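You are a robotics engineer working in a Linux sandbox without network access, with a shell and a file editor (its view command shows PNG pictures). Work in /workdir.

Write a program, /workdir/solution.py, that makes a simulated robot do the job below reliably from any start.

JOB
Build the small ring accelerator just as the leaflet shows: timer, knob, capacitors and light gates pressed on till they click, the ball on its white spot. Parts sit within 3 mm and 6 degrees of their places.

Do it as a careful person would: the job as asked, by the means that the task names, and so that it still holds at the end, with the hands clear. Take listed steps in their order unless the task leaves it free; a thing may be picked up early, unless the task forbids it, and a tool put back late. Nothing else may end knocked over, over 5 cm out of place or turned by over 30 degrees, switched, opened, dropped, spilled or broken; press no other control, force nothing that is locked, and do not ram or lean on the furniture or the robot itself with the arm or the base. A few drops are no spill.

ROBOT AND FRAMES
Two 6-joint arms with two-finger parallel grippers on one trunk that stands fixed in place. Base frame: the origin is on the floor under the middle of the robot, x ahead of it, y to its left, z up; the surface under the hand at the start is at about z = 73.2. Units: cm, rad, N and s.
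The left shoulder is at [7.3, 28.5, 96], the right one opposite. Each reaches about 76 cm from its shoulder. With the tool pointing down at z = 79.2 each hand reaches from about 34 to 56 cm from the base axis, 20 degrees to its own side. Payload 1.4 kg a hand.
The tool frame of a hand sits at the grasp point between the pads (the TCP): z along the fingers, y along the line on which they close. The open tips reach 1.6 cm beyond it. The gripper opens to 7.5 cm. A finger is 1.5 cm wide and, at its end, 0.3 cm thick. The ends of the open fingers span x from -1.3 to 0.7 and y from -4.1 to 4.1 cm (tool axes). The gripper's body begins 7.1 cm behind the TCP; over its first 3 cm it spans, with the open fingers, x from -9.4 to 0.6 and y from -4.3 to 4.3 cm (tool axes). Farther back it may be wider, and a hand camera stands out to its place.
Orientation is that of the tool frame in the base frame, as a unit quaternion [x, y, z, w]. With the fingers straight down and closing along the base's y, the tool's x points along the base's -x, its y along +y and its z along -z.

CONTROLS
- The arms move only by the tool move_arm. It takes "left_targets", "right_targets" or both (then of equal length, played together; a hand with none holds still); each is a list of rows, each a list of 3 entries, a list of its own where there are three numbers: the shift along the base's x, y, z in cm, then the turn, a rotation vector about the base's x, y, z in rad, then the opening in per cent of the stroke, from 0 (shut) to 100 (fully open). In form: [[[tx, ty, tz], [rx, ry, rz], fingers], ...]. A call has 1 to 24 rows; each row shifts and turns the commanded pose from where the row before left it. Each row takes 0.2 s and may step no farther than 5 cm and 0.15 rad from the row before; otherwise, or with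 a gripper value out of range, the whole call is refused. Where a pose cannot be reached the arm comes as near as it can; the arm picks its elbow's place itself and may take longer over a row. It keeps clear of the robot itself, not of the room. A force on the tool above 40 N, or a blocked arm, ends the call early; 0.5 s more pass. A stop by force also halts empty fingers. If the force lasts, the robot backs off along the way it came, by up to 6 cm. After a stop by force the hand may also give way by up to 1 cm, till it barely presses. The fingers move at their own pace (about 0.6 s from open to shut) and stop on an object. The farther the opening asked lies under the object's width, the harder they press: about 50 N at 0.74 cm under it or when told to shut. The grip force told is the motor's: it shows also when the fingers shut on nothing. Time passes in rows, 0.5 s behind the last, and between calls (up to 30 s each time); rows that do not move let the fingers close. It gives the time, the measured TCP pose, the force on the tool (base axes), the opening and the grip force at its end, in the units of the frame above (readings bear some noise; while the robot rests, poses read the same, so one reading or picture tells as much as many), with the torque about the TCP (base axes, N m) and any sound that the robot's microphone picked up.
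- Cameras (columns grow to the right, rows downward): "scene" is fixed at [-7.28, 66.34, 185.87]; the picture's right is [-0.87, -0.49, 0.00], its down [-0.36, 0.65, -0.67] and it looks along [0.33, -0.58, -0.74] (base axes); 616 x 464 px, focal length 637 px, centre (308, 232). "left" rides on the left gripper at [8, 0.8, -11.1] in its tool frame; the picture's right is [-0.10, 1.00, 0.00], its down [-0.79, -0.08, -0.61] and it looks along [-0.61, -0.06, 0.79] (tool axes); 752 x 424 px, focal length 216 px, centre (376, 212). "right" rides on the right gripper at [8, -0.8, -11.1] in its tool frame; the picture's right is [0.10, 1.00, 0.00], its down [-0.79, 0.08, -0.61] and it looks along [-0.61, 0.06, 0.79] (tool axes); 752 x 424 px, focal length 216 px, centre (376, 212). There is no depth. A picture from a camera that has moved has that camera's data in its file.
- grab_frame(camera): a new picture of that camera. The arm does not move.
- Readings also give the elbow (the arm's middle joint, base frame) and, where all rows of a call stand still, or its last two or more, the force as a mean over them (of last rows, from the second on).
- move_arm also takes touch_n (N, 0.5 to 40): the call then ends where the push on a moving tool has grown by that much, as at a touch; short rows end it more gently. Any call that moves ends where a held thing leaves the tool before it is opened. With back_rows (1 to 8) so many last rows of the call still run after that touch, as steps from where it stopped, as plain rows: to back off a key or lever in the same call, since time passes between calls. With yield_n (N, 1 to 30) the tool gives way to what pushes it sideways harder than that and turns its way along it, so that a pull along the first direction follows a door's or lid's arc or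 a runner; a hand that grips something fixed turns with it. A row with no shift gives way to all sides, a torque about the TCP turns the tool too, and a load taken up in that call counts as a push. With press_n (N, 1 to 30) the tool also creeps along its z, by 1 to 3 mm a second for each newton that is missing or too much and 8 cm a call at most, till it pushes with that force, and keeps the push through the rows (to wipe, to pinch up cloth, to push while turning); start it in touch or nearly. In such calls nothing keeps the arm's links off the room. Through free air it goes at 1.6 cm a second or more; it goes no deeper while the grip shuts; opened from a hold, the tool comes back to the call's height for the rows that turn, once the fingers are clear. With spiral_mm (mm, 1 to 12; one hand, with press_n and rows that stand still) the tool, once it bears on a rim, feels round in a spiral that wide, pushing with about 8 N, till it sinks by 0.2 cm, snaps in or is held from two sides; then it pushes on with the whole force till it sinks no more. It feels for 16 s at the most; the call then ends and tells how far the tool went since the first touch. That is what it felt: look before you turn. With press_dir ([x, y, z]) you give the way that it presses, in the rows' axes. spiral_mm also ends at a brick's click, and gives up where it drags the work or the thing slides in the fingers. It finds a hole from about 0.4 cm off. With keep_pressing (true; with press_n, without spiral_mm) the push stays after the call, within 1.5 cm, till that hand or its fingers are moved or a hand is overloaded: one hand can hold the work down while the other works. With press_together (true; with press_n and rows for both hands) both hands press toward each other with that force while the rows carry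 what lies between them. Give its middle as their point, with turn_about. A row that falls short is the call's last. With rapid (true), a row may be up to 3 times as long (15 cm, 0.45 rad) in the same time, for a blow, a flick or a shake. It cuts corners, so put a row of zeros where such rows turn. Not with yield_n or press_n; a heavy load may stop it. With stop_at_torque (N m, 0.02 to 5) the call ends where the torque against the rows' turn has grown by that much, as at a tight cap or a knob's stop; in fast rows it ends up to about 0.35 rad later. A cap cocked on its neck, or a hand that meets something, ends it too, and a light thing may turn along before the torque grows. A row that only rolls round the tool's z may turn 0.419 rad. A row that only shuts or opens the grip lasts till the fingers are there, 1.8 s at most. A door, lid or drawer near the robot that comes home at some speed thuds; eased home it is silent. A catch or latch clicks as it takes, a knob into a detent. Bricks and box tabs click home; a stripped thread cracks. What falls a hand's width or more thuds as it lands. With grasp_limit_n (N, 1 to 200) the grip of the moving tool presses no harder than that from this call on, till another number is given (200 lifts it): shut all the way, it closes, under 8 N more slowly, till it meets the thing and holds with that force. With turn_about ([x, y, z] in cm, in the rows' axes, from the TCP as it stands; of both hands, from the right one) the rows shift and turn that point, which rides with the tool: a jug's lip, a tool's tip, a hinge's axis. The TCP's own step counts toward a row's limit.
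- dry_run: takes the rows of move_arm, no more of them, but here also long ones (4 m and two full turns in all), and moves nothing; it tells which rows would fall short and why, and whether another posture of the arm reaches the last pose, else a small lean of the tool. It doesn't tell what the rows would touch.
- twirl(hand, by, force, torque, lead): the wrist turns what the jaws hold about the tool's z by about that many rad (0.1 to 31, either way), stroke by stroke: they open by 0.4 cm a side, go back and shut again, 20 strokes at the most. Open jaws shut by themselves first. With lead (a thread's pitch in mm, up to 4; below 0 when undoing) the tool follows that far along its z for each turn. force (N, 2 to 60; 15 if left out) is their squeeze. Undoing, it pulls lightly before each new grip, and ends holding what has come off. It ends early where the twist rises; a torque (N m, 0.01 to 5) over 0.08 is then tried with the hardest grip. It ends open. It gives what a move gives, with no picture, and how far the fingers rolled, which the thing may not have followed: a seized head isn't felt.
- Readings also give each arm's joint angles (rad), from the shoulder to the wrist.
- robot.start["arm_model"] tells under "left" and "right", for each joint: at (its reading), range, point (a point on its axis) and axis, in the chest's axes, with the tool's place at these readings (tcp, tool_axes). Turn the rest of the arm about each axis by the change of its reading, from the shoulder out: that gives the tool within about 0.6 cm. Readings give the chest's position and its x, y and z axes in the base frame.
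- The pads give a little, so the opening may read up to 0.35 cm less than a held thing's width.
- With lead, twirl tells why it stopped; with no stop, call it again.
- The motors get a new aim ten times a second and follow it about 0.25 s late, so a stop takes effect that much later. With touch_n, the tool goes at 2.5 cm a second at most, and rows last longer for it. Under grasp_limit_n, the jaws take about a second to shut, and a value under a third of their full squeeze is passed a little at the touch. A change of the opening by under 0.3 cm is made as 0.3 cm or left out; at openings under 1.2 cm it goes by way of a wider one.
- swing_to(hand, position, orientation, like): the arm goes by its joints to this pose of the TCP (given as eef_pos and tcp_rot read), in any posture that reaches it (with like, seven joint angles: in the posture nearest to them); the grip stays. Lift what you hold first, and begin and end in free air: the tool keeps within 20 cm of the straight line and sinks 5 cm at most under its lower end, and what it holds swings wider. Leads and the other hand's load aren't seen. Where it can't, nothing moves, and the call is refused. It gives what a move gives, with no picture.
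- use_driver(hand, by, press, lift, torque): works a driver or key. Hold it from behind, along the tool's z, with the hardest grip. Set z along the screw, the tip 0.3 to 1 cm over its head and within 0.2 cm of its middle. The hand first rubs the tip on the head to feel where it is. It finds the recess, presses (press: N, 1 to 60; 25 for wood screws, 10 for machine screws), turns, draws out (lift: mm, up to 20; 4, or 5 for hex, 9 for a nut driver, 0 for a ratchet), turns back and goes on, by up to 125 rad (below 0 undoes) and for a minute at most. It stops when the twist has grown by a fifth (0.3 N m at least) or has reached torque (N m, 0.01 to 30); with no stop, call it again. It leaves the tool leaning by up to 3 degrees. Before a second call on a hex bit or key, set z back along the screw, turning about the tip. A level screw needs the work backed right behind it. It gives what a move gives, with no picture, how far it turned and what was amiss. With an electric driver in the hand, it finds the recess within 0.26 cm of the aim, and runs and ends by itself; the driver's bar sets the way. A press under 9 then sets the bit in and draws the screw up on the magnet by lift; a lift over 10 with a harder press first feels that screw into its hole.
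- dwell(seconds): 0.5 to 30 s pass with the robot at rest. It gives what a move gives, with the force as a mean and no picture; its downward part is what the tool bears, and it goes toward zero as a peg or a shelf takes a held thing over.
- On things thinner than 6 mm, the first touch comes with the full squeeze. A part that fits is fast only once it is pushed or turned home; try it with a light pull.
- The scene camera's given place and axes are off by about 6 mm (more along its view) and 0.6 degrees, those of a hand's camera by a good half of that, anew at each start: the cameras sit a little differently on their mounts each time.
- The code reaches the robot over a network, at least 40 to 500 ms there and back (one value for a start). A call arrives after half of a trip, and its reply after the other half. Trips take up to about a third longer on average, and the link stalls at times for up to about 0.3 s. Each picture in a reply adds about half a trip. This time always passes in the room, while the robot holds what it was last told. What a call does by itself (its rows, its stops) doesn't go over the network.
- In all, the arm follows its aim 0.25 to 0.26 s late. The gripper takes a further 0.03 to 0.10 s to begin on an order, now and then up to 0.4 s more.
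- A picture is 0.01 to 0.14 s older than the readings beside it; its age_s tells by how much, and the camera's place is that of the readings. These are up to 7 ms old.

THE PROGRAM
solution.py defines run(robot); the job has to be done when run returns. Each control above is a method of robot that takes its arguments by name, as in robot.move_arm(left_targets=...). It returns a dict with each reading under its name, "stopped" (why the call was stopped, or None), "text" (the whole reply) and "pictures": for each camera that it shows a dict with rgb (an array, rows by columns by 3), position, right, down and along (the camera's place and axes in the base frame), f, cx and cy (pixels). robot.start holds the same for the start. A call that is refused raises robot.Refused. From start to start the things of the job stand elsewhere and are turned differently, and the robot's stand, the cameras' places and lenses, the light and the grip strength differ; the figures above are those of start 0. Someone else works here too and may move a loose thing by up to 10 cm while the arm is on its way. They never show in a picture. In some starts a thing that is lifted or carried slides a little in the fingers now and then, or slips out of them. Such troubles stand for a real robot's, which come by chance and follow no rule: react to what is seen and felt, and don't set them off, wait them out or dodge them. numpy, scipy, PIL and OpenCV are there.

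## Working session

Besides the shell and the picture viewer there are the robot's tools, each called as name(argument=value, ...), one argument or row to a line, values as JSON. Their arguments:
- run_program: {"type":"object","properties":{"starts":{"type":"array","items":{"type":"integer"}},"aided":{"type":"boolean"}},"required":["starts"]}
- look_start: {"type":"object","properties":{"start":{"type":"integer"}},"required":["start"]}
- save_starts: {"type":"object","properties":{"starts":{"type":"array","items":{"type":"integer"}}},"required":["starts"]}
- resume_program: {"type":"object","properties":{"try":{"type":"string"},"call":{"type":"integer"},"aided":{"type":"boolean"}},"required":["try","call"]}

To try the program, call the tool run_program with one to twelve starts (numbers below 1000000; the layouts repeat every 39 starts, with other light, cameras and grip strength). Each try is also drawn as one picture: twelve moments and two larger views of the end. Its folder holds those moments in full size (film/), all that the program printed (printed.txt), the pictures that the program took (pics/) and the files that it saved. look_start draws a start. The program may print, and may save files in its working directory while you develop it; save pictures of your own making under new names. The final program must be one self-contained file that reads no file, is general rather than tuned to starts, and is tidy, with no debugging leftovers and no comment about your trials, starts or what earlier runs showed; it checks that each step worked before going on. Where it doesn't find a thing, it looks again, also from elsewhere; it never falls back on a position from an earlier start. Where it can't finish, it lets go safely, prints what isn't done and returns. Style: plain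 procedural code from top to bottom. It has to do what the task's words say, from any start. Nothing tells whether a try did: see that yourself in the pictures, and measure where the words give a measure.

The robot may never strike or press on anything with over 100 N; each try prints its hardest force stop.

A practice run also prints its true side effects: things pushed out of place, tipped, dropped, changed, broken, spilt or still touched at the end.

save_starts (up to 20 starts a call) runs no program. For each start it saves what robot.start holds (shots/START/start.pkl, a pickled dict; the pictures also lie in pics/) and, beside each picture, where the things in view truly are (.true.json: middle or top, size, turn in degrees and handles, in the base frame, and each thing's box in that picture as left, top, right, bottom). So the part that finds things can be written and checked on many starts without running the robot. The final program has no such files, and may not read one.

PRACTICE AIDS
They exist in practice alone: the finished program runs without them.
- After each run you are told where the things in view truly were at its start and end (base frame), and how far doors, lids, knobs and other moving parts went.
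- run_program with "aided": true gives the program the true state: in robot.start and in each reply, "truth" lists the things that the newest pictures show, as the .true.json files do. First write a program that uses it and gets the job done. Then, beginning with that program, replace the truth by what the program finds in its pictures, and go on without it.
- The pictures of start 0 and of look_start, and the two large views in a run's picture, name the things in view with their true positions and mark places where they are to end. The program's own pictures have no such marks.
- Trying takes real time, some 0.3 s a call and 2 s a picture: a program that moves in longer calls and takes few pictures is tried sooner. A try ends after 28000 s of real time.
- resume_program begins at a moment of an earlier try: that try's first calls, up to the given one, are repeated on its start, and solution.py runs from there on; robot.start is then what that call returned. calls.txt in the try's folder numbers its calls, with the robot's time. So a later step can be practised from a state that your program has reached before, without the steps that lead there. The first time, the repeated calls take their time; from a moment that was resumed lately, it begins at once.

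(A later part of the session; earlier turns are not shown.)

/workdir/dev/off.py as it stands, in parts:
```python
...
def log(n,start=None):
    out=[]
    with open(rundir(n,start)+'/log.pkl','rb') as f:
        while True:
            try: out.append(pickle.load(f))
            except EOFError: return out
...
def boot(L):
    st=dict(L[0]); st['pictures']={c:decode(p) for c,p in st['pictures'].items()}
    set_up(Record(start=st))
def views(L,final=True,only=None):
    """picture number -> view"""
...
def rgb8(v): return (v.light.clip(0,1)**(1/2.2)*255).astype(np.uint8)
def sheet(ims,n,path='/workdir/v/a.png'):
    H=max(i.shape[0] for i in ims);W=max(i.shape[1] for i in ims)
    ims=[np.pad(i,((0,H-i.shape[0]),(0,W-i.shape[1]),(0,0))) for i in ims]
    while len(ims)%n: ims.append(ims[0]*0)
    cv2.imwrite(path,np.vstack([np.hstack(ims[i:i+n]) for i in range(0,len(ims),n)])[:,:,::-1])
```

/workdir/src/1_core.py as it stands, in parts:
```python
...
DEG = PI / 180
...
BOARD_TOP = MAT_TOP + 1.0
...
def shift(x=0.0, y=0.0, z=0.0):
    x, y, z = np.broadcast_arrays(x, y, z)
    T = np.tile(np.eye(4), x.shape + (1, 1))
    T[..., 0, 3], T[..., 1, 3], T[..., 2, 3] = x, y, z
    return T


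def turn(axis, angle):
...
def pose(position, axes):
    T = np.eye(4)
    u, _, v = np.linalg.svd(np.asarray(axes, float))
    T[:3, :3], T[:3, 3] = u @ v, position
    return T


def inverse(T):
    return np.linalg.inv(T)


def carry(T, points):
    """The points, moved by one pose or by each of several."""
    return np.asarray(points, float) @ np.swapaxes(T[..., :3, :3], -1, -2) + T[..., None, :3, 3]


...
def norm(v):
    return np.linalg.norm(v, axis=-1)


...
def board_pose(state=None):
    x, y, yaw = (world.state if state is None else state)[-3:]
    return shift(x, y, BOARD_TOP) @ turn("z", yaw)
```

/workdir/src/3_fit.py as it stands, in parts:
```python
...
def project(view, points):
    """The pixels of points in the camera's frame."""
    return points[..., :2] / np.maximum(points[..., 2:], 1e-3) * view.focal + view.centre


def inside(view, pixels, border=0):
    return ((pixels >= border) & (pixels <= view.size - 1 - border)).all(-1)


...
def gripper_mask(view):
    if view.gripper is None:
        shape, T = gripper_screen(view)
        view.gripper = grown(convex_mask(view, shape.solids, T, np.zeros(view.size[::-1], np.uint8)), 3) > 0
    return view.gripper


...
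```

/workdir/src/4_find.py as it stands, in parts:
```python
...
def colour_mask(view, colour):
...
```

```bash
cd /workdir && cat src/4_find.py
```

```text
# ---------------------------------------------------------------- finding things by colour
# A colour is three ranges: of log(red / green), of log(blue / green) and of log brightness,
# after the picture has been balanced on the mat.

MAT_COLOUR = np.array([68, 90, 77]) / 255
COLOURS = {"mat": ((-0.55, -0.15), (-0.35, -0.04), (-2.4, 0)), "lime": ((-2, -0.55), (-2, -0.25), (-2, 1)),
           "blue": ((-2, -0.2), (0.24, 2), (-3, 1)), "purple": ((0.08, 1), (0.22, 2), (-3, 1)),
           "red": ((0.5, 3), (-0.34, 0.3), (-3, 1)), "orange": ((0.38, 1.1), (-3, -0.42), (-3, 1)),
           "yellow": ((-0.12, 0.34), (-3, -0.66), (-3, 1)), "grey": ((-0.2, 0.04), (0.02, 0.25), (-2.2, -0.3)),
           "dark": ((-0.15, 0.2), (-0.13, 0.25), (-5, -1.3)), "pale": ((-0.13, 0.075), (-0.08, 0.09), (-0.95, 1)),
           "table": ((0.07, 0.3), (-0.27, -0.06), (-1.2, 1))}


def colour_mask(view, colour):
    if view.shades is None:
        logs = np.log(cv2.GaussianBlur(view.light, (0, 0), 0.6) + 0.002) / 2.2
        red, green, blue = np.moveaxis(logs, 2, 0)
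        mat = (abs(green - red - 0.3) < 0.15) & (abs(green - blue - 0.17) < 0.12)
        if mat.sum() > 6000:
            view.arm.balance = (np.log(MAT_COLOUR) - np.median(logs[mat][::7], 0)).astype(np.float32)
        logs += view.arm.balance
        view.shades = np.dstack([logs[..., 0] - logs[..., 1], logs[..., 2] - logs[..., 1], logs.max(2)])
    return cv2.inRange(view.shades, *np.transpose(COLOURS[colour]).astype(np.float32)) > 0


def seen_share(views, colour):
    """For each cell of the table, the share of the views that show this colour there."""
    maps = [ground_map(view, colour_mask(view, colour).astype(np.uint8), MAT_TOP) for view in views]
    return (sum(found * shown.astype(int) for found, shown in maps) / np.maximum(sum(shown.astype(int) for _, shown in maps), 1)).astype(np.float32)


def find_mat(views):
    """The front, back, right and left edge of the mat."""
    green = (seen_share(views, "mat") > 0.5).astype(np.uint8)
    raster = cv2.morphologyEx(green, cv2.MORPH_OPEN, np.ones((3, 3)))
    xs, ys = GROUND_X[0, raster.sum(0) * CELL > 12], GROUND_Y[raster.sum(1) * CELL > 8, 0]
    if len(xs) * CELL < 25 or len(ys) * CELL < 50:
        raise Trouble("the mat is not to be found")
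    return xs.min() - CELL / 2, xs.max() + CELL / 2, ys.min() - CELL / 2, ys.max() + CELL / 2


def find_fixtures(views):
    """The foot of the leaflet and the middles of the spools on either side of it."""
    behind = (GROUND_X > world.mat[1] - 2) & (GROUND_X < world.mat[1] + 24)
    white, table = seen_share(views, "pale"), seen_share(views, "table")

    def foot(x, y):
        face, before = (x > 0) & (x < 3) & (abs(y) < 21), (x < 0) & (x > -3) & (abs(y) < 21)
        return balanced(face, before | ((x > -1) & (x < 2) & (abs(abs(y) - 22.5) < 1.5)))

    _, leaflet = best_place(white, foot, np.arange(-16, 17, 2) * DEG, behind & (GROUND_X < world.mat[1] + 14))
    spools = []
    for side in (-1, 1):
        beside = behind & (side * (GROUND_Y - leaflet[1, 3]) > 28) & (GROUND_X > world.mat[1] + 9)
        beside &= (GROUND_Y > world.mat[2]) & (GROUND_Y < world.mat[3] + 5)
        spools.append(best_place(1 - table.clip(0, 0.5) * 2, lambda x, y: balanced(
            (x < 2) & (np.hypot(x, y) < 10), (x < 2) & (abs(np.hypot(x, y) - 11.5) < 1.5)), [0], beside)[1])
    return leaflet, spools


def on_mat(x, y, margin=0.0):
    front, back, right, left = world.mat
    return (x > front + margin) & (x < back - margin) & (y > right + margin) & (y < left - margin)


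def ground_height(x, y):
    """The height of what lies under a part: the board, the mat or the bare table."""
    if (abs(carry(inverse(board_pose()), [(x, y, 0)])[0, :2]) < BOARD_HALF).all():
        return BOARD_TOP
    return MAT_TOP if on_mat(x, y, -0.5) else MAT_TOP - MAT_THICKNESS


def middle_of(kind, T):
    return carry(T, [kind.middle])[..., 0, :]


def resting_doubt(kind, T, length):
    """What is known of a part that lies on the table near this pose, as a covariance in its own frame."""
    x, y, z = middle_of(kind, T)
    level = on_mat(x, y, kind.radius) or not on_mat(x, y, -kind.radius)
    tilt = (0.8 if level else 4) * DEG
    return restated(spread((length, length, 0.15 if level else 0.2), (tilt, tilt, 15 * DEG)), inverse(T) @ shift(x, y, z))


def silhouette(view, kind, T):
    """Where a part with pose T in the camera's frame shows its colour and where it does not, and their corner."""
    pixels = project(view, carry(T, np.concatenate(kind.shape.solids))).clip(-200, view.size + 200)
    rim = int(np.clip(0.45 * view.focal / middle_of(kind, T)[2], 3, 7))
    corner = np.floor(pixels.min(0)).astype(int) - rim - 1
    size = np.ceil(pixels.max(0)).astype(int) + rim + 2 - corner
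    mask = convex_mask(view, kind.shape.solids, T, np.zeros(size[::-1], np.uint8), 1, corner)
    mask[(grown(mask, rim) > 0) & (mask == 0)] = 2
    for patch, normal in kind.shape.patches:
        if normal is None or (T[:3, :3] @ normal) @ carry(T, patch)[0] < 0:
            convex_mask(view, [patch], T, mask, 0 if normal is None else 2, corner)
    return (mask == 1).astype(np.float32), (mask == 2).astype(np.float32), corner


def evidence_of(view, colour, unknown):
    """1 where the picture shows the colour, 0 where it does not, and in between where it cannot tell."""
    return np.where(unknown, 0.45, colour_mask(view, colour)).astype(np.float32)


def likeness(view, kind, T, evidence, reach):
    """How well a part's silhouette fits the colour when it may slide by some pixels, and by which it slides."""
    if middle_of(kind, T)[2] < 4:
        return 0.0, np.zeros(2)
    body, rim, corner = silhouette(view, kind, T)
    window = cv2.warpAffine(evidence, np.c_[np.eye(2), reach - corner].astype(float), np.add(body.shape[::-1], 2 * reach).tolist(),
                            flags=cv2.INTER_NEAREST, borderValue=0.45)
    extra = cv2.matchTemplate((window == 1).astype(np.float32), rim, cv2.TM_CCORR)
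    scores = cv2.matchTemplate(window, body, cv2.TM_CCORR) / (body.sum() + extra + 1)
    return float(scores.max()), np.array(np.unravel_index(scores.argmax(), scores.shape))[::-1] - reach


def point_under(view, pixel, z):
    ray = view.pose[:3, :3] @ np.r_[(pixel - view.centre) / view.focal, 1]
    return view.pose[:3, 3] + ray * (z - view.pose[2, 3]) / min(ray[2], -1e-3)


def slid(view, kind, T, pixels):
    """The pose, moved along the table so that it shows so many pixels away."""
    middle = middle_of(kind, T)
    there = point_under(view, project(view, carry(inverse(view.pose), [middle]))[0] + pixels, middle[2])
    return shift(*(there - middle)) @ T


def fit_resting(view, kind, T, evidence, screens):
    """Fits a part that lies about near pose T: its pose, the covariance, and how well colour and edges agree."""
    back, doubt = inverse(view.pose), resting_doubt(kind, T, 1.0)
    fit = fit_edges(view, kind.shape, back @ T, doubt, screens, NARROW if kind.radius < 3 else MEDIUM[1:])
    match = likeness(view, kind, fit.pose, evidence, 1)[0]
    return Record(pose=view.pose @ fit.pose, doubt=np.linalg.inv(np.linalg.inv(doubt) + fit.information),
                  match=match, score=match + 0.3 * fit.score)


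def search_part(view, kind, evidence, pixel, reach, screens):
    """The best of all ways in which a part may lie near a pixel."""
    back, found = inverse(view.pose), []
    yaws = np.arange(0, 360 if len(kind.twins) < 3 else 1, 12) * DEG
    for rests in (kind.rests[:kind.usual_rests], kind.rests[kind.usual_rests:]):
        tries = []
        for rest in rests:
            x, y, _ = point_under(view, pixel, MAT_TOP + middle_of(kind, rest)[2])
            upright = abs(rest[2, 2]) > 0.9
            for yaw in yaws if upright else np.arange(0, 360, 12) * DEG:
                T = shift(x, y, ground_height(x, y)) @ turn("z", yaw) @ rest
                match, pixels = likeness(view, kind, back @ T, evidence, reach)
                tries.append((match, slid(view, kind, T, pixels)))
        fits = [fit_resting(view, kind, T, evidence, screens) for match, T in sorted(tries, key=lambda t: -t[0])[:6] if match > 0.35]
        for fit in fits:
            fit.score -= 0.08 * bool(found)
        found += fits
        if found and max(fit.match for fit in found) > 0.72:
            break
    return max(found, key=lambda fit: fit.score, default=None)


def screens_of(view, part=None, before=99.0):
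    """The gripper, what is built, and the loose parts other than this one that lie no farther than a distance."""
    back = inverse(view.pose)
    screens = [gripper_screen(view), (world.built, back @ board_pose())]
    for other in world.parts:
        if other is not part and other.pose is not None and norm(middle_of(other.kind, back @ other.pose)) < before:
            screens.append((other.kind.shape, back @ other.pose))
    if view.arm.load not in (None, part):
        screens.append((view.arm.load.kind.shape, inverse(calibration(view.arm)[1]) @ view.arm.in_hand))
    return screens


def covered(view, screens, bare_board=False):
    """The pixels that these things cover, without the flat of the board unless that is asked for."""
    mask = np.zeros(view.size[::-1], np.uint8)
    for shape, T in screens:
        convex_mask(view, shape.solids[shape is world.built and not bare_board:], T, mask)
    return grown(mask, 2) > 0


def may_lie_at(x, y):
    """Whether a part can lie there, on the table before or between the fixtures."""
    front, back, right, left = world.mat
    cell = ((np.array([x, y]) - RELIEF_CORNER) / GRAIN).astype(int).clip(0, np.subtract(RELIEF_SIZE, 1))
    return front - 3 < x < back + 20 and right - 3.5 < y < left + 6 + 0.4 * (x - front) and (world.fixed[tuple(cell)] < 77 or x < back)


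def sightings(view, kind, steepness, part=None):
    """Parts of a kind that the view shows apart from the known ones, at no flatter an angle than this."""
    screens = screens_of(view, part)
    unknown = covered(view, screens)
    evidence = evidence_of(view, kind.colour, unknown)
    count, _, boxes, centres = cv2.connectedComponentsWithStats(
        cv2.morphologyEx((evidence == 1).astype(np.uint8), cv2.MORPH_CLOSE, np.ones((3, 3))))
    found = []
    for (_, _, width, height, area), centre in zip(boxes[1:], centres[1:]):
        spot = point_under(view, centre, MAT_TOP + 1)
        sight = spot - view.pose[:3, 3]
        scale = view.focal / (sight @ view.pose[:3, 2])
        if -unit(sight)[2] < steepness or scale < 9 * steepness - 1.5 or not may_lie_at(*spot[:2]):
            continue
        if 0.35 < area / (kind.radius * scale) ** 2 < 12:
            reach = int(max(0.3 * kind.radius * scale, max(width, height) / 2 - 0.4 * kind.radius * scale)) + 2
            fit = search_part(view, kind, evidence, centre, reach, screens[:1])
            if fit and fit.match > 0.5:
                show("seen_" + kind.colour, view, kind.shape, Record(pose=inverse(view.pose) @ fit.pose, score=fit.match))
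                found.append(fit)
    return found


def agreement(views, kind, T):
    """How well the three best views bear out that a part lies there."""
    ranked = []
    for view in views:
        middle = middle_of(kind, inverse(view.pose) @ T)
        pixel = project(view, middle)
        if middle[2] > 4 and inside(view, pixel, 15) and not gripper_mask(view)[tuple(pixel[::-1].astype(int))]:
            ranked.append((norm(middle) ** 2 / (view.pose[2, 3] - MAT_TOP), view))
    matches = [likeness(view, kind, inverse(view.pose) @ T, evidence_of(view, kind.colour, gripper_mask(view)), 3)[0]
               for _, view in sorted(ranked, key=lambda pair: pair[0])[:3]]
    return np.mean(matches + matches[:1]) if matches else 0.0


def note_print(view, part):
    """Weighs which end of a capacitor bears the print, which is its top, and turns its pose to suit."""
    T, red = inverse(view.pose) @ part.pose, colour_mask(view, "red")
    x, y = (grid.ravel() for grid in np.meshgrid(np.linspace(-0.55, 0.55, 9), np.linspace(-1.3, 1.3, 19)))
    for z, side in ((3.4, 1), (0, -1)):
        points = carry(T, np.c_[x, y, np.full(len(x), z)])
        pixels = project(view, points)
        facing = -side * unit(points.mean(0)) @ T[:3, 2]
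        if facing > 0.3 and points[:, 2].min() > 3 and inside(view, pixels).all():
            u, v = pixels.round().astype(int).T
            if not covered(view, screens_of(view, part, norm(points.mean(0))))[v, u].any():
                part.top_known += side * np.clip((0.85 - red[v, u].mean()) / 0.15, -1, 1) * (facing * view.focal / points[0, 2] / 10) ** 2
    if part.top_known < 0:
        part.top_known *= -1
        flip = shift(z=3.4) @ turn("x", PI)
        part.pose, part.doubt = part.pose @ flip, restated(part.doubt, flip)


def collect(views, kind):
    """Gives poses to those parts of a kind that have none, as far as the views show them."""
    for steepness, least in ((0.8, 0.72), (0.62, 0.68), (0.62, 0.55), (0.4, 0.55)):
        for view in views:
            missing = [part for part in world.parts if part.kind is kind and part.pose is None and part is not view.arm.load]
            if not missing:
                return
            fits = sightings(view, kind, steepness)
            for fit in fits:
                fit.match = agreement(views, kind, fit.pose)
                note("seen", kind.name, middle_of(kind, fit.pose), round(fit.score, 2), round(fit.match, 2))
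            for part, fit in zip(missing, sorted((fit for fit in fits if fit.match > least), key=lambda fit: -fit.match)):
                if all(other.pose is None or norm(middle_of(other.kind, other.pose) - middle_of(kind, fit.pose)) > 1.5 for other in world.parts):
                    part.pose, part.doubt, part.top_known, part.match = fit.pose, fit.doubt, 0.0, fit.match
```

```bash
cd /workdir && cat src/5_move.py; cat dev/hooks.py dev/t_survey.py dev/off.py dev/ed.py dev/t.py dev/fake.py
```

```text
# ---------------------------------------------------------------- clearance
# A relief is a height map of all that the arms must keep above.

GRAIN = 0.2
RELIEF_CORNER, RELIEF_SIZE = np.array([-10.0, -115.0]), (550, 1050)
RELIEF_X, RELIEF_Y = np.meshgrid(*[c + GRAIN * (np.arange(n) + 0.5) for c, n in zip(RELIEF_CORNER, RELIEF_SIZE)], indexing="ij")
DOWN = turn("y", PI)


def fixed_relief():
    """The table, the robot's own shelf, and the leaflet and spools or, till they are found, the room where they may be."""
    x, y = RELIEF_X, RELIEF_Y
    if world.mat is None:
        heights = np.where(x > 52, np.minimum(80 + 2.1 * (x - 52), 103), 80)
    else:
        heights = np.where(on_mat(x, y), MAT_TOP, MAT_TOP - MAT_THICKNESS)
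        for spool in world.spools:
            heights = np.where(np.hypot(x - spool[0, 3], y - spool[1, 3]) < 10.3, MAT_TOP + 8, heights)
        back, along, _ = np.moveaxis(carry(inverse(world.leaflet), np.dstack([x, y, 0 * x])), -1, 0)
        heights = np.where((back > -0.2) & (abs(along) < 21.8), np.minimum(MAT_TOP + 1.5 + 2.3 * back, 103), heights)
    return np.where((x < 16.3) & (abs(y) < 52), 91, heights).astype(np.float32)


def raise_relief(heights, shape, T):
    back = inverse(T)
    for solid, planes in zip(shape.solids, shape.planes):
        cells = (carry(T, solid)[:, :2] - RELIEF_CORNER) / GRAIN
        area = tuple(slice(max(int(a), 0), max(int(b) + 1, 0)) for a, b in zip(cells.min(0), cells.max(0)))
        a, b, c, d = (planes @ back).T
        level = (0.03 - d - RELIEF_X[area][..., None] * a - RELIEF_Y[area][..., None] * b) / np.where(abs(c) < 1e-6, 1e-6, c)
        top, bottom = np.where(c > -1e-6, level, 1e9).min(-1), np.where(c > -1e-6, -1e9, level).max(-1)
        heights[area] = np.where(top >= bottom, np.maximum(heights[area], top - 0.03), heights[area])


def relief(without=None):
    """The relief with the board and all parts that lie about, but for one."""
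    heights = world.fixed.copy()
    if world.board_known:
        raise_relief(heights, world.built, board_pose())
    for part in world.parts:
        if part is not without and part.pose is not None:
            raise_relief(heights, part.kind.shape, part.pose)
    return heights


def widened(heights, margin):
    cells = round(margin / GRAIN)
    return grown(heights, cells) if cells < 5 else cv2.dilate(heights, np.ones((2 * cells - 1,) * 2))


def headroom(heights, points):
    """How far the lowest of each set of points stays above the relief."""
    cells = np.nan_to_num((points[..., :2] - RELIEF_CORNER) / GRAIN).astype(int)
    ground = heights[cells[..., 0].clip(0, RELIEF_SIZE[0] - 1), cells[..., 1].clip(0, RELIEF_SIZE[1] - 1)]
    return (points[..., 2] - ground).min(-1)


def ring_of(corners, spacing):
    """Points along a closed polygon."""
    corners = np.array(corners, float)
    return np.concatenate([np.linspace(a, b, int(norm(b - a) / spacing) + 1, endpoint=False)
                           for a, b in zip(corners, np.roll(corners, -1, 0))])


def finger_cloud():
    rings = []
    for z in (FINGER_TIP, 1.2, 0.8, 0.3, -0.3, -1.1, -2, -3, -4, -4.9, -6.2):
        far, thickness = (np.interp(-z, -FINGER_SECTIONS[:, 0], FINGER_SECTIONS[:, k]) for k in (1, 2))
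        rings.append(ring_of([(0.6, 0, z), (0.6, thickness, z), (far, min(thickness, 0.3 + thickness / 2), z), (far, 0, z)],
                             0.45 + 0.2 * (FINGER_TIP - z)))
    return np.concatenate(rings)


FINGER_CLOUD = finger_cloud()
SPOKES = unit(np.array([v for v in itertools.product((-1, 0, 1), repeat=3) if any(v)], float))
PALM_CLOUD = np.concatenate([ring_of(rectangle(-9.8, 1, -5, 5, z), 2) for z in (-6, -10.4)] + [cylinder(shift(-4.4, 0, -16), 3.8, 3)])


def hand_cloud(arm, opening):
    """Points on the fingers, the palm, the camera and its stalk, in the tool's frame."""
    finger = FINGER_CLOUD + [0, opening / 2, 0]
    lens = arm.mount[:3, 3] - 0.5 * arm.mount[:3, 2]
    return np.concatenate([finger, finger * [1, -1, 1], PALM_CLOUD, lens + 2 * SPOKES, np.linspace(lens, (0, 0, -13), 5)])


def arm_cloud(arm, q):
    """Points round the wrist and the forearm."""
    elbow, pitch, yaw, _ = (frame[..., :3, 3] for frame in true_frames(arm, q))
    middles = np.stack([yaw, pitch, 0.6 * pitch + 0.4 * elbow], -2)
    return (middles[..., None, :] + 5 * SPOKES[SPOKES[:, 2] <= 0]).reshape(*q.shape[:-1], -1, 3)


def travel_room(arm, q, heights):
    """The headroom of the hand, its load and the wrist at these joint readings."""
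    cloud = hand_cloud(arm, arm.opening)[::2]
    if arm.load is not None:
        cloud = np.r_[cloud, carry(arm.in_hand, arm.load.kind.shape.points[::4])]
    return np.minimum(headroom(heights, carry(tool_at(arm, q), cloud)), headroom(heights, arm_cloud(arm, q)))


# ---------------------------------------------------------------- moving

def read_arms(reply):
    world.reply = reply
    for arm in world.arms:
        arm.q = np.delete(reply[arm.name + "_joint angles"], 2)
        arm.opening = max(reply[arm.name + "_opening"], 0.0)
        arm.force = np.array(reply[arm.name + "_ft_force"])


def tool_now(arm):
    return tool_at(arm, arm.q)


def stated_tool(arm, q):
    return arm.base @ link_frames(arm, q)[3]


def send(arm, steps, **options):
    """Plays steps of shift and turn; tells whether something stopped them."""
    rows = [[step[:3].tolist(), step[3:].tolist(), 100 * arm.grip / STROKE] for step in steps]
    for first in range(0, len(rows), 24):
        read_arms(world.robot.move_arm(**{arm.name + "_targets": rows[first:first + 24]}, **options))
        if "click" in world.reply["text"]:
            world.clicked = True
        if world.reply["stopped"]:
            return True
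    return False


def steps_through(arm, path, length=4.5):
    """The steps along a path of joint readings, each short enough for one row."""
    steps = []
    for a, b in zip(path, path[1:]):
        for n in itertools.count(1):
            poses = stated_tool(arm, np.linspace(a, b, n + 1))
            leg = np.array([stride(A, B) for A, B in zip(poses, poses[1:])])
            if norm(leg[:, :3]).max() < length and norm(leg[:, 3:]).max() < 0.145:
                break
        steps += list(leg)
    return steps


def line_to(arm, q, T):
    """The joint readings along the straight line from q to a pose."""
    start = tool_at(arm, q)
    way = stride(start, T)
    n = int(norm(way[:3]) / 4.2) + 1
    return [q, *joints_for(arm, np.array([moved(start, way * k / n) for k in range(1, n + 1)]))]


def glide(arm, T, **options):
    """A straight move; tells whether something stopped it."""
    path = line_to(arm, arm.q, T)
    if np.isnan(path).any():
        raise Trouble("a pose lies out of reach")
    return send(arm, steps_through(arm, path), **options)


def set_grip(arm, opening, **options):
    arm.grip = float(np.clip(opening, 0, STROKE))
    send(arm, [np.zeros(6)], **options)


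def route(arm, goal):
    """The lowest free way to a pose: straight up, over by the joints, and straight down."""
    heights = widened(relief(), 1.4)
    start, rises = tool_now(arm), (0, 1.5, 3, 5, 8, 12, 18, 25)

    def free_above(T):
        q = joints_for(arm, shift(z=rises) @ T)
        usable = np.logical_and.accumulate(slack(q) > [-0.1] + [0.01] * 7) & (travel_room(arm, np.nan_to_num(q), heights) > 0.9)
        return [(rise, joints) for rise, joints, fits in zip(rises, q, usable) if fits] or [(0, q[0])]

    pairs = sorted(itertools.product(free_above(start), free_above(goal)), key=lambda pair: pair[0][0] + pair[1][0])
    for tucked in (False, True):
        for (first, a), (last, b) in pairs:
            over = [a, np.r_[a[0], TUCKED], np.r_[b[0], TUCKED], b] if tucked else [a, b]
            samples = np.concatenate([np.linspace(p, r, 3 + int(25 * abs(r - p).max()))[1:-1] for p, r in zip(over, over[1:])])
            high_ends = [joints for joints in (a, b) if tool_at(arm, joints)[2, 3] > MAT_TOP + 9]
            if travel_room(arm, samples, heights).min() > min([0.8] + [travel_room(arm, q, heights) - 0.2 for q in high_ends]):
                up = line_to(arm, arm.q, shift(z=first) @ start) if first else []
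                return [leg for leg in (up, over, line_to(arm, b, goal) if last else []) if leg]
    raise Trouble("no free way leads there")


TUCKED = np.array([0.0, 1.55, 1.25, PI / 2, 0.0])


def travel(arm, goal):
    """Takes the tool to a pose through free air, after parking the other arm."""
    if slack(joints_for(arm, goal)) < 0:
        raise Trouble("a pose lies out of reach")
    for other in world.arms:
        if other is not arm and not other.parked:
            park(other)
    drive(arm, goal)


def drive(arm, goal):
    arm.parked = False
    steps = []
    for leg in route(arm, goal):
        steps += steps_through(arm, leg) + [np.zeros(6)]
    if send(arm, steps) or norm(stride(tool_now(arm), goal)[:3]) > 2.5:
        raise Trouble("the arm has not arrived: " + str(world.reply["stopped"]))


def park(arm):
    drive(arm, tool_at(arm, np.r_[-0.9, TUCKED]))
    arm.parked = True


# ---------------------------------------------------------------- looking

def snap(arm):
    return make_view(arm, world.robot.grab_frame(camera=arm.name)["pictures"][arm.name])


def viewpoints(arm, target, distance, direction=(0, 0, -1)):
    """Free tool poses that show the target beside the gripper, each with how poorly it does so."""
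    yaw, pitch, aside, away = (grid.ravel() for grid in np.meshgrid(
        np.arange(-180, 180, 15) * DEG, np.arange(10, 125, 12) * DEG, (-0.45, 0, 0.45), distance * np.array([1, 1.25, 1.6, 2])))
    mount = calibration(arm)[1]
    tools = turn("z", yaw) @ turn("y", -pitch) @ DOWN
    rays = unit(np.einsum("nij,nj->ni", (tools @ mount)[:, :3, :3], np.c_[aside, np.full(len(yaw), -0.35), np.ones(len(yaw))]))
    tools[:, :3, 3] = target - away[:, None] * rays - (tools @ mount)[:, :3, 3]
    q = joints_for(arm, tools)
    k = np.flatnonzero((slack(q) > 0.12) & (rays[:, 2] < -0.35))
    k = k[travel_room(arm, q[k], widened(relief(), 1.4)) > 2] if len(k) else k
    costs = away[k] / distance + 2.5 * (1 - rays[k] @ unit(np.array(direction, float))) + 0.3 * abs(aside[k])
    return tools[k], q[k], costs


def look_at(target, distance, direction=(0, 0, -1), arms=None):
    """A view of the target by whichever hand gives the best one."""
    choices = []
    for arm in arms or world.arms:
        tools, q, costs = viewpoints(arm, target, distance, direction)
        costs = costs + 0.04 * norm(q - arm.q) + 0.25 * abs(q[:, 5])
        choices += [(costs[k], arm, tools[k]) for k in np.argsort(costs)[:1]]
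    if not choices:
        raise Trouble("no camera can be brought there")
    _, arm, T = min(choices, key=lambda choice: choice[0])
    travel(arm, T)
    return snap(arm)


def find_board(arms):
    """Looks over the table from above till the board is found."""
    for x, y in itertools.product((36, 42, 30), (-18, -34, -2, 14)):
        view = look_at(np.array([x, y, BOARD_TOP]), 34, (0.2, 0, -1), [min(arms, key=lambda arm: abs(arm.base[1, 3] - y))])
        if search_board(view):
            world.board_known = True
            return view
    raise Trouble("the board is not to be found")


def calibrate(arm, count):
    """Shows the board to one hand camera in postures that differ as much as they can."""
    tools, q, costs = viewpoints(arm, board_pose()[:3, 3], 24)
    good = costs < costs.min() + 0.75
    tools, q, views = tools[good], q[good], []
    used = [q[costs[good].argmin()]]
    for _ in range(count - 1):
        used.append(q[norm((q[:, None] - np.array(used)) * [2, 2, 2, 1, 1, 0.7]).min(1).argmax()])
    for goal in [tool_at(arm, joints) for joints in used[:1] + sorted(used[1:], key=lambda joints: joints[5])]:
        travel(arm, goal)
        view = snap(arm)
        if views and track_board(view) or search_board(view):
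            views.append(view)
    return views


def set_up(robot):
    world.__dict__.clear()
    world.robot, world.parts, world.built, world.arms = robot, [], BARE_BOARD, []
    world.mat, world.board_known, world.clicked = None, False, False
    world.fixed = fixed_relief()
    world.state = np.zeros(45)
    world.doubt = np.diag(np.r_[ERROR_SPREAD, ERROR_SPREAD, 1, 1, 1] ** 2)
    for k, (name, side) in enumerate((("left", -1), ("right", 1))):
        world.arms.append(Record(name=name, side=side, slot=np.arange(21) + 21 * k, base=shift(6, -30 * side, 96),
                                 grip=STROKE, load=None, balance=np.zeros(3, np.float32), parked=False))
    read_arms(robot.start)
    for arm in world.arms:
        picture = robot.start["pictures"][arm.name]
        arm.mount = arm.stated_mount = inverse(stated_tool(arm, arm.q)) @ camera_of(picture)
        find_camera_mount(arm, make_view(arm, picture))


# ---- development hooks
import pickle, os, time, sys, traceback
np.set_printoptions(precision=2, suppress=True, linewidth=200)
LOG = []
T0 = time.time()
SHOW = Record(n=0, on=True, pic=0, call=0)
def note(*a):
    with open('notes.txt', 'a') as f: print(f"[{time.time()-T0:.0f}s c{SHOW.call} p{SHOW.pic}]", *[round(float(v), 2) if isinstance(v, (float, np.floating)) else v for v in a], file=f if SHOW.on else sys.stdout)
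def overlay(view, items, screens=(), z=None, size=520):
    rgb = (view.light.clip(0, 1) ** (1 / 2.2) * 255).astype(np.uint8)
    uvs = [visible_edges(view, s, T, screens).pixels for s, T in items]
    a = np.concatenate(uvs + [np.zeros((0, 2))])
    if not len(a): a = np.array([[0, 0], view.size])
    crop = np.r_[np.maximum(a.min(0) - 22, 0), np.minimum(a.max(0) + 22, view.size)].astype(int)
    z = z or min(6, size / max(crop[2:] - crop[:2]) if max(crop[2:] - crop[:2]) < 300 else 1.6)
    im = cv2.resize(rgb[crop[1]:crop[3], crop[0]:crop[2]], None, fx=z, fy=z, interpolation=cv2.INTER_CUBIC)
    for uv, col in zip(uvs, [(0, 255, 255), (255, 0, 255), (255, 255, 0)] * 9):
        for u, v in (uv - crop[:2] + .5) * z - .5: cv2.circle(im, (int(round(u * 16)), int(round(v * 16))), 12, col, -1, cv2.LINE_AA, 4)
    return im[::-1, ::-1].copy()
def show(tag, view, shape, fit, screens=()):
    if not SHOW.on or fit is None: return
    os.makedirs('show', exist_ok=True); SHOW.n += 1
    im = overlay(view, [(shape, fit.pose)], screens)
    cv2.putText(im, f"p{SHOW.pic} {tag} {fit.score:.2f}", (4, 16), 0, .5, (255, 255, 255), 1)
    cv2.imwrite(f'show/{SHOW.pic:03d}_{SHOW.n:04d}_{tag}.jpg', im[:, :, ::-1])
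class Logged:
    def __init__(s, r):
        s.r = r; s.start = r.start; s.Refused = r.Refused; s.keep('start', {}, r.start)
    def keep(s, name, kw, r):
        d = {k: r[k] for k in r.keys() if k != 'pictures'}; d['call'] = name; d['args'] = kw
        if r.get('pictures'):
            d['pictures'] = {c: {k: (cv2.imencode('.png', np.asarray(p[k]))[1] if k == 'rgb' else p[k]) for k in p.keys()} for c, p in r['pictures'].items()}
        if hasattr(world, 'state'): d['state'] = world.state.copy()
        with open('log.pkl', 'ab') as f: pickle.dump(d, f)
        if 'truth' in d: SHOW.truth = d['truth']
    def __getattr__(s, name):
        def call(**kw):
            SHOW.call += 1; SHOW.pic += name == 'grab_frame'
            r = getattr(s.r, name)(**kw); s.keep(name, kw, r)
            odd = [l for l in r['text'].split('\n') if l and not l.startswith(('left_', 'right_', 'chest', 'time', 'right joints', 'left joints')) and 'as much as was asked' not in l]
            if odd and name != 'grab_frame': note('TEXT', odd)
            return r
        return call
_run = run
def run(robot):
    try: _run(Logged(robot))
    except Exception as e: note(traceback.format_exc()); print('CRASH', repr(e))
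    note('END', 'cpu', time.process_time())


def run(robot):
    set_up(robot)
    left, right = world.arms
    for arm in world.arms: note(arm.name, gap(arm.stated_mount, arm.mount))
    find_board([right])
    for arm in (right, left):
        calibrate(arm, 7)
        note(arm.name, world.state[arm.slot][:6] / DEG, world.state[arm.slot][6:9], world.state[arm.slot][9:12] / DEG, world.state[arm.slot][12:15], world.state[arm.slot][15:] / DEG)
    x, y = world.state[-3:-1]
    for arm, spots in ((left, ((-7, 26), (11, 26), (11, 44), (-7, 44))), (right, ((-7, -26), (11, -26), (11, -44), (-7, -44)))):
        for dx, dy in spots:
            view = look_at(np.array([x + dx, y + dy, MAT_TOP]), 26, arms=[arm])
            track_board(view)
    for arm in world.arms: park(arm)
    robot.grab_frame(camera="scene")
    pickle.dump((world.state, world.doubt, [(a.stated_mount, a.mount) for a in world.arms]), open('cal.pkl', 'wb'))
# offline access to logged tries
import sys, pickle, glob, os, numpy as np, cv2
sys.path.insert(0,'/workdir')
import solution as S
from solution import *
S.SHOW.on=False
def rundir(n,start=None): return sorted(glob.glob(f'/workdir/runs/{n:03d}_start{"*" if start is None else start}'))[0]
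def log(n,start=None):
    out=[]
    with open(rundir(n,start)+'/log.pkl','rb') as f:
        while True:
            try: out.append(pickle.load(f))
            except EOFError: return out
def decode(p): return {**p,'rgb':cv2.imdecode(p['rgb'],1)}
def boot(L):
    st=dict(L[0]); st['pictures']={c:decode(p) for c,p in st['pictures'].items()}
    set_up(Record(start=st))
def views(L,final=True,only=None):
    """picture number -> view"""
    out={}; n=0; last=[e for e in L if 'state' in e][-1]['state']
    for i,e in enumerate(L[1:],1):
        if e['call']!='grab_frame':
            read_arms(e); continue
        n+=1; c=e['args']['camera']
        if c=='scene' or (only and n not in only): continue
        world.state=(last if final else e['state']).copy()
        v=make_view(world.arms[c=='right'],decode(e['pictures'][c])); v.truth=e.get('truth'); v.n=n; v.call=i; v.state=world.state; out[n]=v
    return out
def rgb8(v): return (v.light.clip(0,1)**(1/2.2)*255).astype(np.uint8)
def sheet(ims,n,path='/workdir/v/a.png'):
    H=max(i.shape[0] for i in ims);W=max(i.shape[1] for i in ims)
    ims=[np.pad(i,((0,H-i.shape[0]),(0,W-i.shape[1]),(0,0))) for i in ims]
    while len(ims)%n: ims.append(ims[0]*0)
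    cv2.imwrite(path,np.vstack([np.hstack(ims[i:i+n]) for i in range(0,len(ims),n)])[:,:,::-1])
def sub(f,a,b,n=1):
    f='/workdir/'+f; s=open(f).read(); assert a in s,(f,a); open(f,'w').write(s.replace(a,b) if n==0 else s.replace(a,b,n))
def between(f,a,b,new):
    """replace from the start of a up to (not including) b"""
    f='/workdir/'+f; s=open(f).read(); i=s.index(a); j=len(s) if b is None else s.index(b,i+1); open(f,'w').write(s[:i]+new+s[j:])
from off import *
import time
NAMES={'track curve':'track curve','lock clip':'lock clip','running ball':'ball','light gate':'light gate','film capacitor':'capacitor','orange coil stage':'orange coil','blue coil stage':'blue coil'}
S.note=lambda *a:None
ims=[]
for s in map(int,sys.argv[1:]):
    L=log(8,s); boot(L); V=list(views(L).values()); V=V[-8:]+V[:-8]; world.board_known=True; t=time.time()
    world.mat=find_mat(V); world.leaflet,world.spools=find_fixtures(V); world.fixed=fixed_relief()
    m=np.array(world.mat); print(s,m[[1,3]]-m[[0,2]],'leaf',world.leaflet[:2,3]-[m[1],m[2:].mean()],round(np.arctan2(world.leaflet[1,0],world.leaflet[0,0])/DEG),'spools',world.spools[0][:2,3]-m[[1,2]],world.spools[1][:2,3]-m[[1,3]],round(time.time()-t,1))
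    world.parts=[Record(kind=k,pose=None) for k in STEPS+[DISC] for _ in k.places or [0]]
    tt=[]
    for k in [BLUE_COIL,ORANGE_COIL,TIMER,CAPACITOR,CURVE,CLIP,DISC,GATE,KNOB,BALL]:
        t=time.time(); collect(V,k); tt.append(round(time.time()-t,1))
    for p in world.parts:
        if p.kind is CAPACITOR and p.pose is not None:
            for v in V: note_print(v,p)
    b=[t for t in L[0]['truth'] if t['name']=='ring board'][0]; TB=shift(*b['centre'][:2],BOARD_TOP)@turn('z',b['yaw']*DEG)@inverse(board_pose())
    tr=[t for e in L for t in e.get('truth',[])]; out=[]
    for p in world.parts:
        if p.pose is None: out.append(p.kind.name[:5]+':MISSING'); continue
        c=carry(TB@p.pose,[(lambda a:(a.min(0)+a.max(0))/2)(np.concatenate(p.kind.shape.solids))])[0]
        d=min([norm(np.array(t['centre'])-c) for t in tr if NAMES.get(t['name'])==p.kind.name]+[9])
        out.append(f"{p.kind.name[-5:]}:{p.match:.2f}/{d:.1f}/{p.pose[2,2]:.0f}"+(f"/{p.top_known:.1f}" if p.kind is CAPACITOR else ''))
    print('  ',' '.join(out),tt)
    row=[]
    for p in world.parts:
        if p.pose is None or p.kind in (CURVE,CLIP): continue
        def q(v):
            m=middle_of(p.kind,inverse(v.pose)@p.pose); px=project(v,m)
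            return norm(m) if m[2]>4 and inside(v,px,15) and not gripper_mask(v)[int(px[1]),int(px[0])] else 999
        v=min(V,key=q); row.append(cv2.resize(overlay(v,[(p.kind.shape,inverse(v.pose)@p.pose)]),(170,170)))
    ims+=row+[row[0]*0]*(10-len(row))
sheet(ims,10)
# a kinematic stand-in, to catch errors before a real try
import sys, pickle, os, numpy as np
sys.path.insert(0,'/workdir'); os.makedirs('/tmp/fk',exist_ok=True); os.chdir('/tmp/fk')
import solution as S
st=pickle.load(open('/workdir/shots/4/start.pkl','rb'))
class R:
    start=st; Refused=RuntimeError
    def __init__(s): s.r={k:v for k,v in st.items() if k!='pictures'}
    def move_arm(s,**kw):
        for a in S.world.arms:
            T=S.stated_tool(a,a.q)
            for t,w,g in kw.get(a.name+'_targets',[]):
                assert np.linalg.norm(t)<=5 and np.linalg.norm(w)<=.15
                T=S.moved(T,np.r_[t,w])
            s.r[a.name+'_joint angles']=np.insert(S.solve_joints(a,S.inverse(a.base)@T),2,0)
        print({k:len(v) for k,v in kw.items()})
        return dict(s.r)
    def grab_frame(s,camera): return dict(text='',pictures={camera:st['pictures'][camera]})
S.run(R())
```

View /workdir/v/a.png

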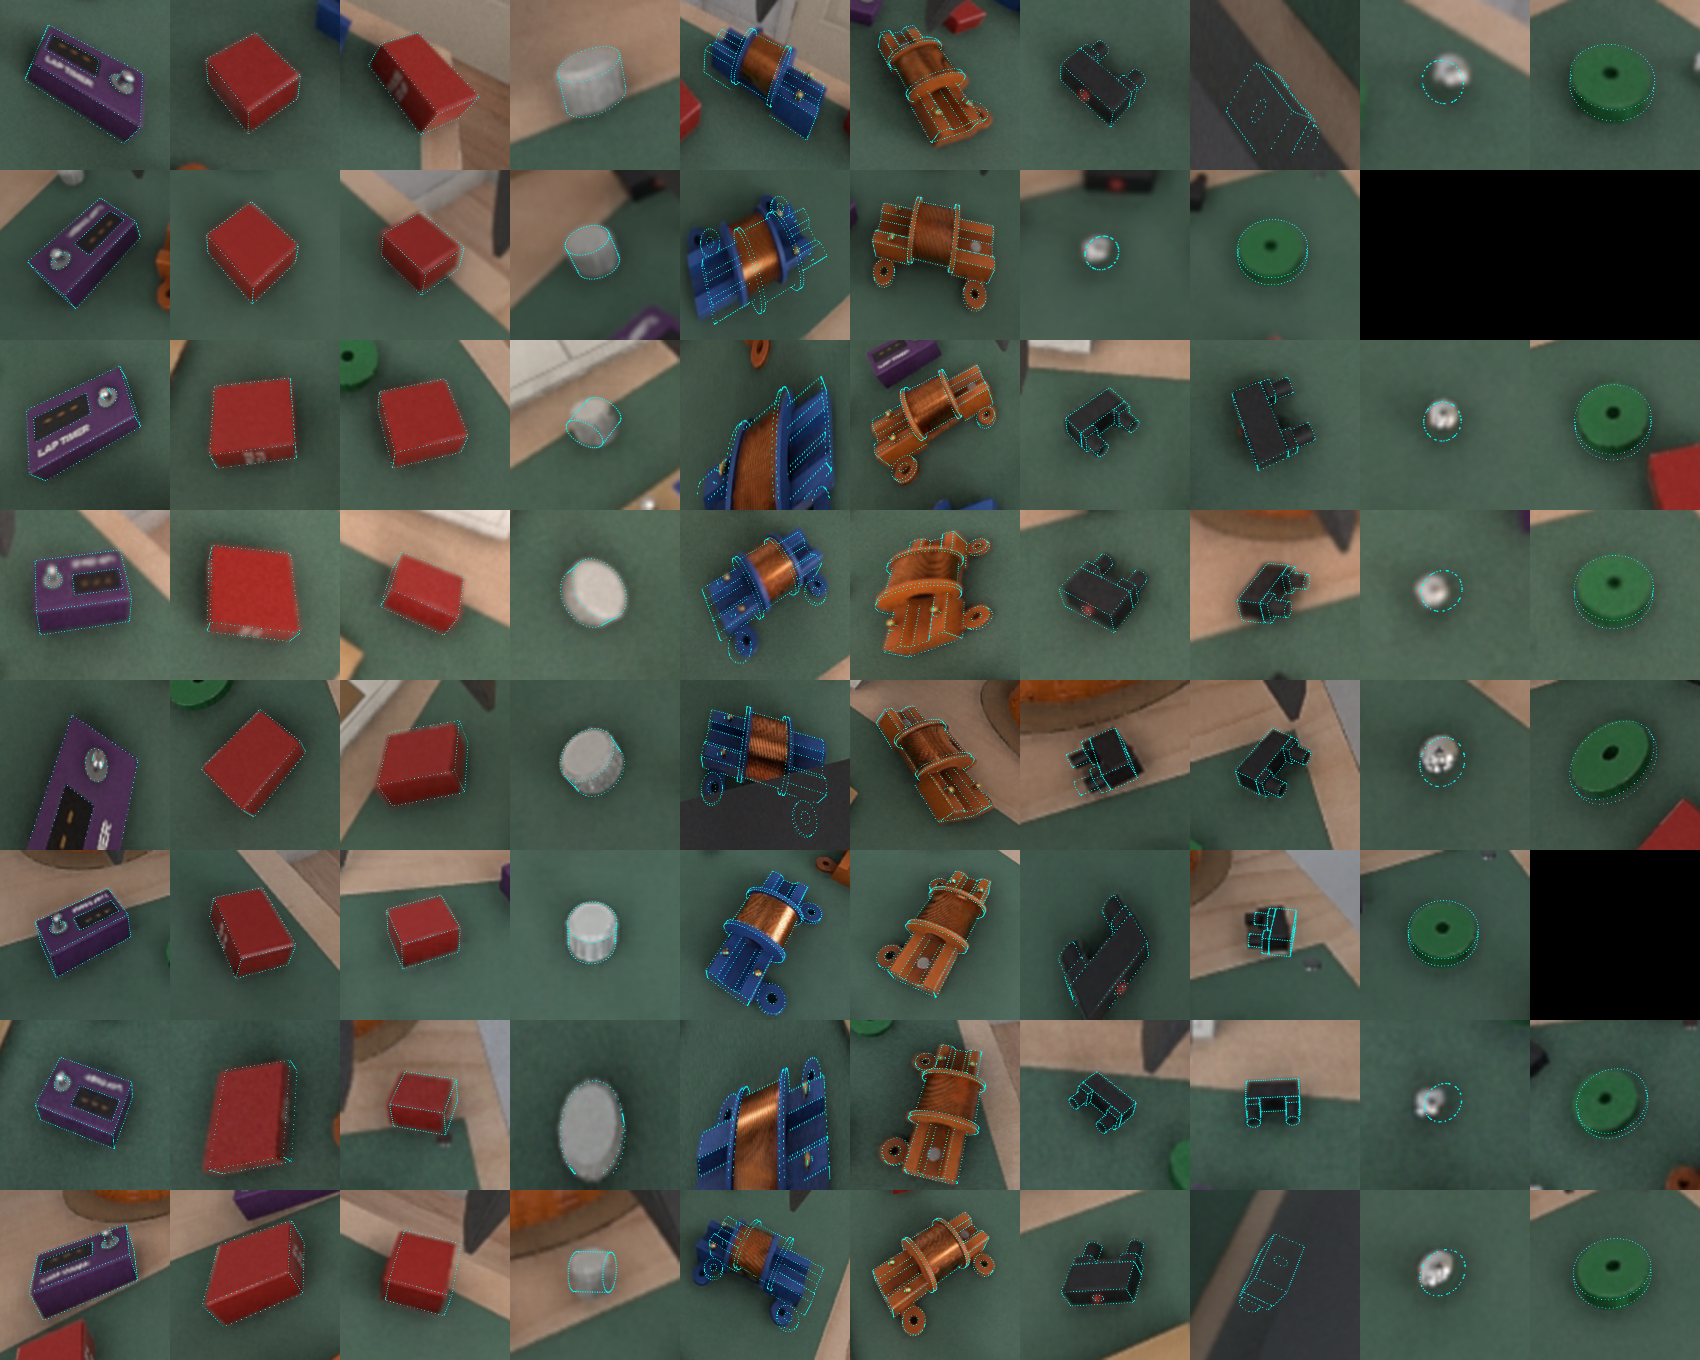

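View /workdir/start0/pics/000_scene.png

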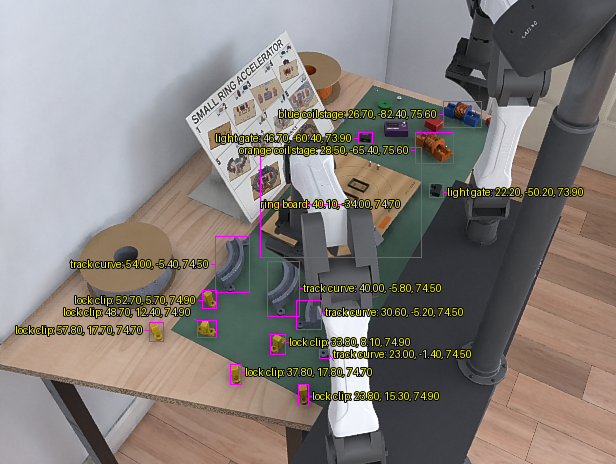

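```bash
cd /workdir/dev && cat > t2.py <<'E'
from off import *
S.note=lambda *a:None
ims=[]
for s,nm,col in ((5,'blue coil stage','blue'),(19,'blue coil stage','blue'),(0,'blue coil stage','blue'),(5,'light gate','dark'),(15,'light gate','dark'),(8,'light gate','dark')):
    L=log(8,s); boot(L); V=list(views(L).values())
    b=[t for t in L[0]['truth'] if t['name']=='ring board'][0]; TB=shift(*b['centre'][:2],BOARD_TOP)@turn('z',b['yaw']*DEG)@inverse(board_pose())
    cs={tuple(t['centre']) for e in L for t in e.get('truth',[]) if t['name']==nm}
    for c in list(cs)[:2]:
        c=carry(inverse(TB),[c])[0]
        def q(v):
            m=carry(inverse(v.pose),[c])[0]; px=project(v,m)
            return norm(m)**2/(v.pose[2,3]-73) if m[2]>4 and inside(v,px,15) and not gripper_mask(v)[int(px[1]),int(px[0])] else 999
        v=min(V,key=q); m=carry(inverse(v.pose),[c])[0]; px=project(v,m); r=int((6 if col=='blue' else 3)*216/m[2])
        M=colour_mask(v,col)
        cr=lambda im:cv2.resize(cv2.getRectSubPix(im,(2*r,2*r),tuple(map(float,px))),(200,200),interpolation=cv2.INTER_NEAREST)
        ims+=[cr(rgb8(v)),cr(np.dstack([M*255]*3).astype(np.uint8))]
        u,w=px.astype(int); 
        if col=='dark': print(s,c,np.percentile(v.shades[w-4:w+5,u-4:u+5].reshape(-1,3),[10,50,90],axis=0).T.ravel())
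sheet(ims,8)
E
python t2.py
```

```text
5 [ 64.67 -57.97  73.9 ] [ 0.    0.07  0.36 -0.1  -0.    0.01 -1.85 -1.8  -1.35]
5 [ 67.91 -64.8   73.7 ] [ 0.02  0.12  0.5  -0.14 -0.03 -0.   -1.87 -1.75 -1.1 ]
15 [ 49.48 -52.18  73.9 ] [-0.04 -0.02 -0.    0.01  0.03  0.05 -1.75 -1.72 -1.71]
15 [ 68.9  -65.76  73.7 ] [-0.02  0.    0.07 -0.03  0.02  0.04 -2.25 -1.74 -1.66]
8 [ 56.92 -39.13  73.7 ] [ 0.02  0.07  0.12 -0.09  0.    0.02 -2.34 -1.88 -1.76]
8 [ 51.77 -47.56  73.9 ] [-0.18 -0.05 -0.01 -0.05  0.01  0.03 -2.43 -2.16 -1.78]
```

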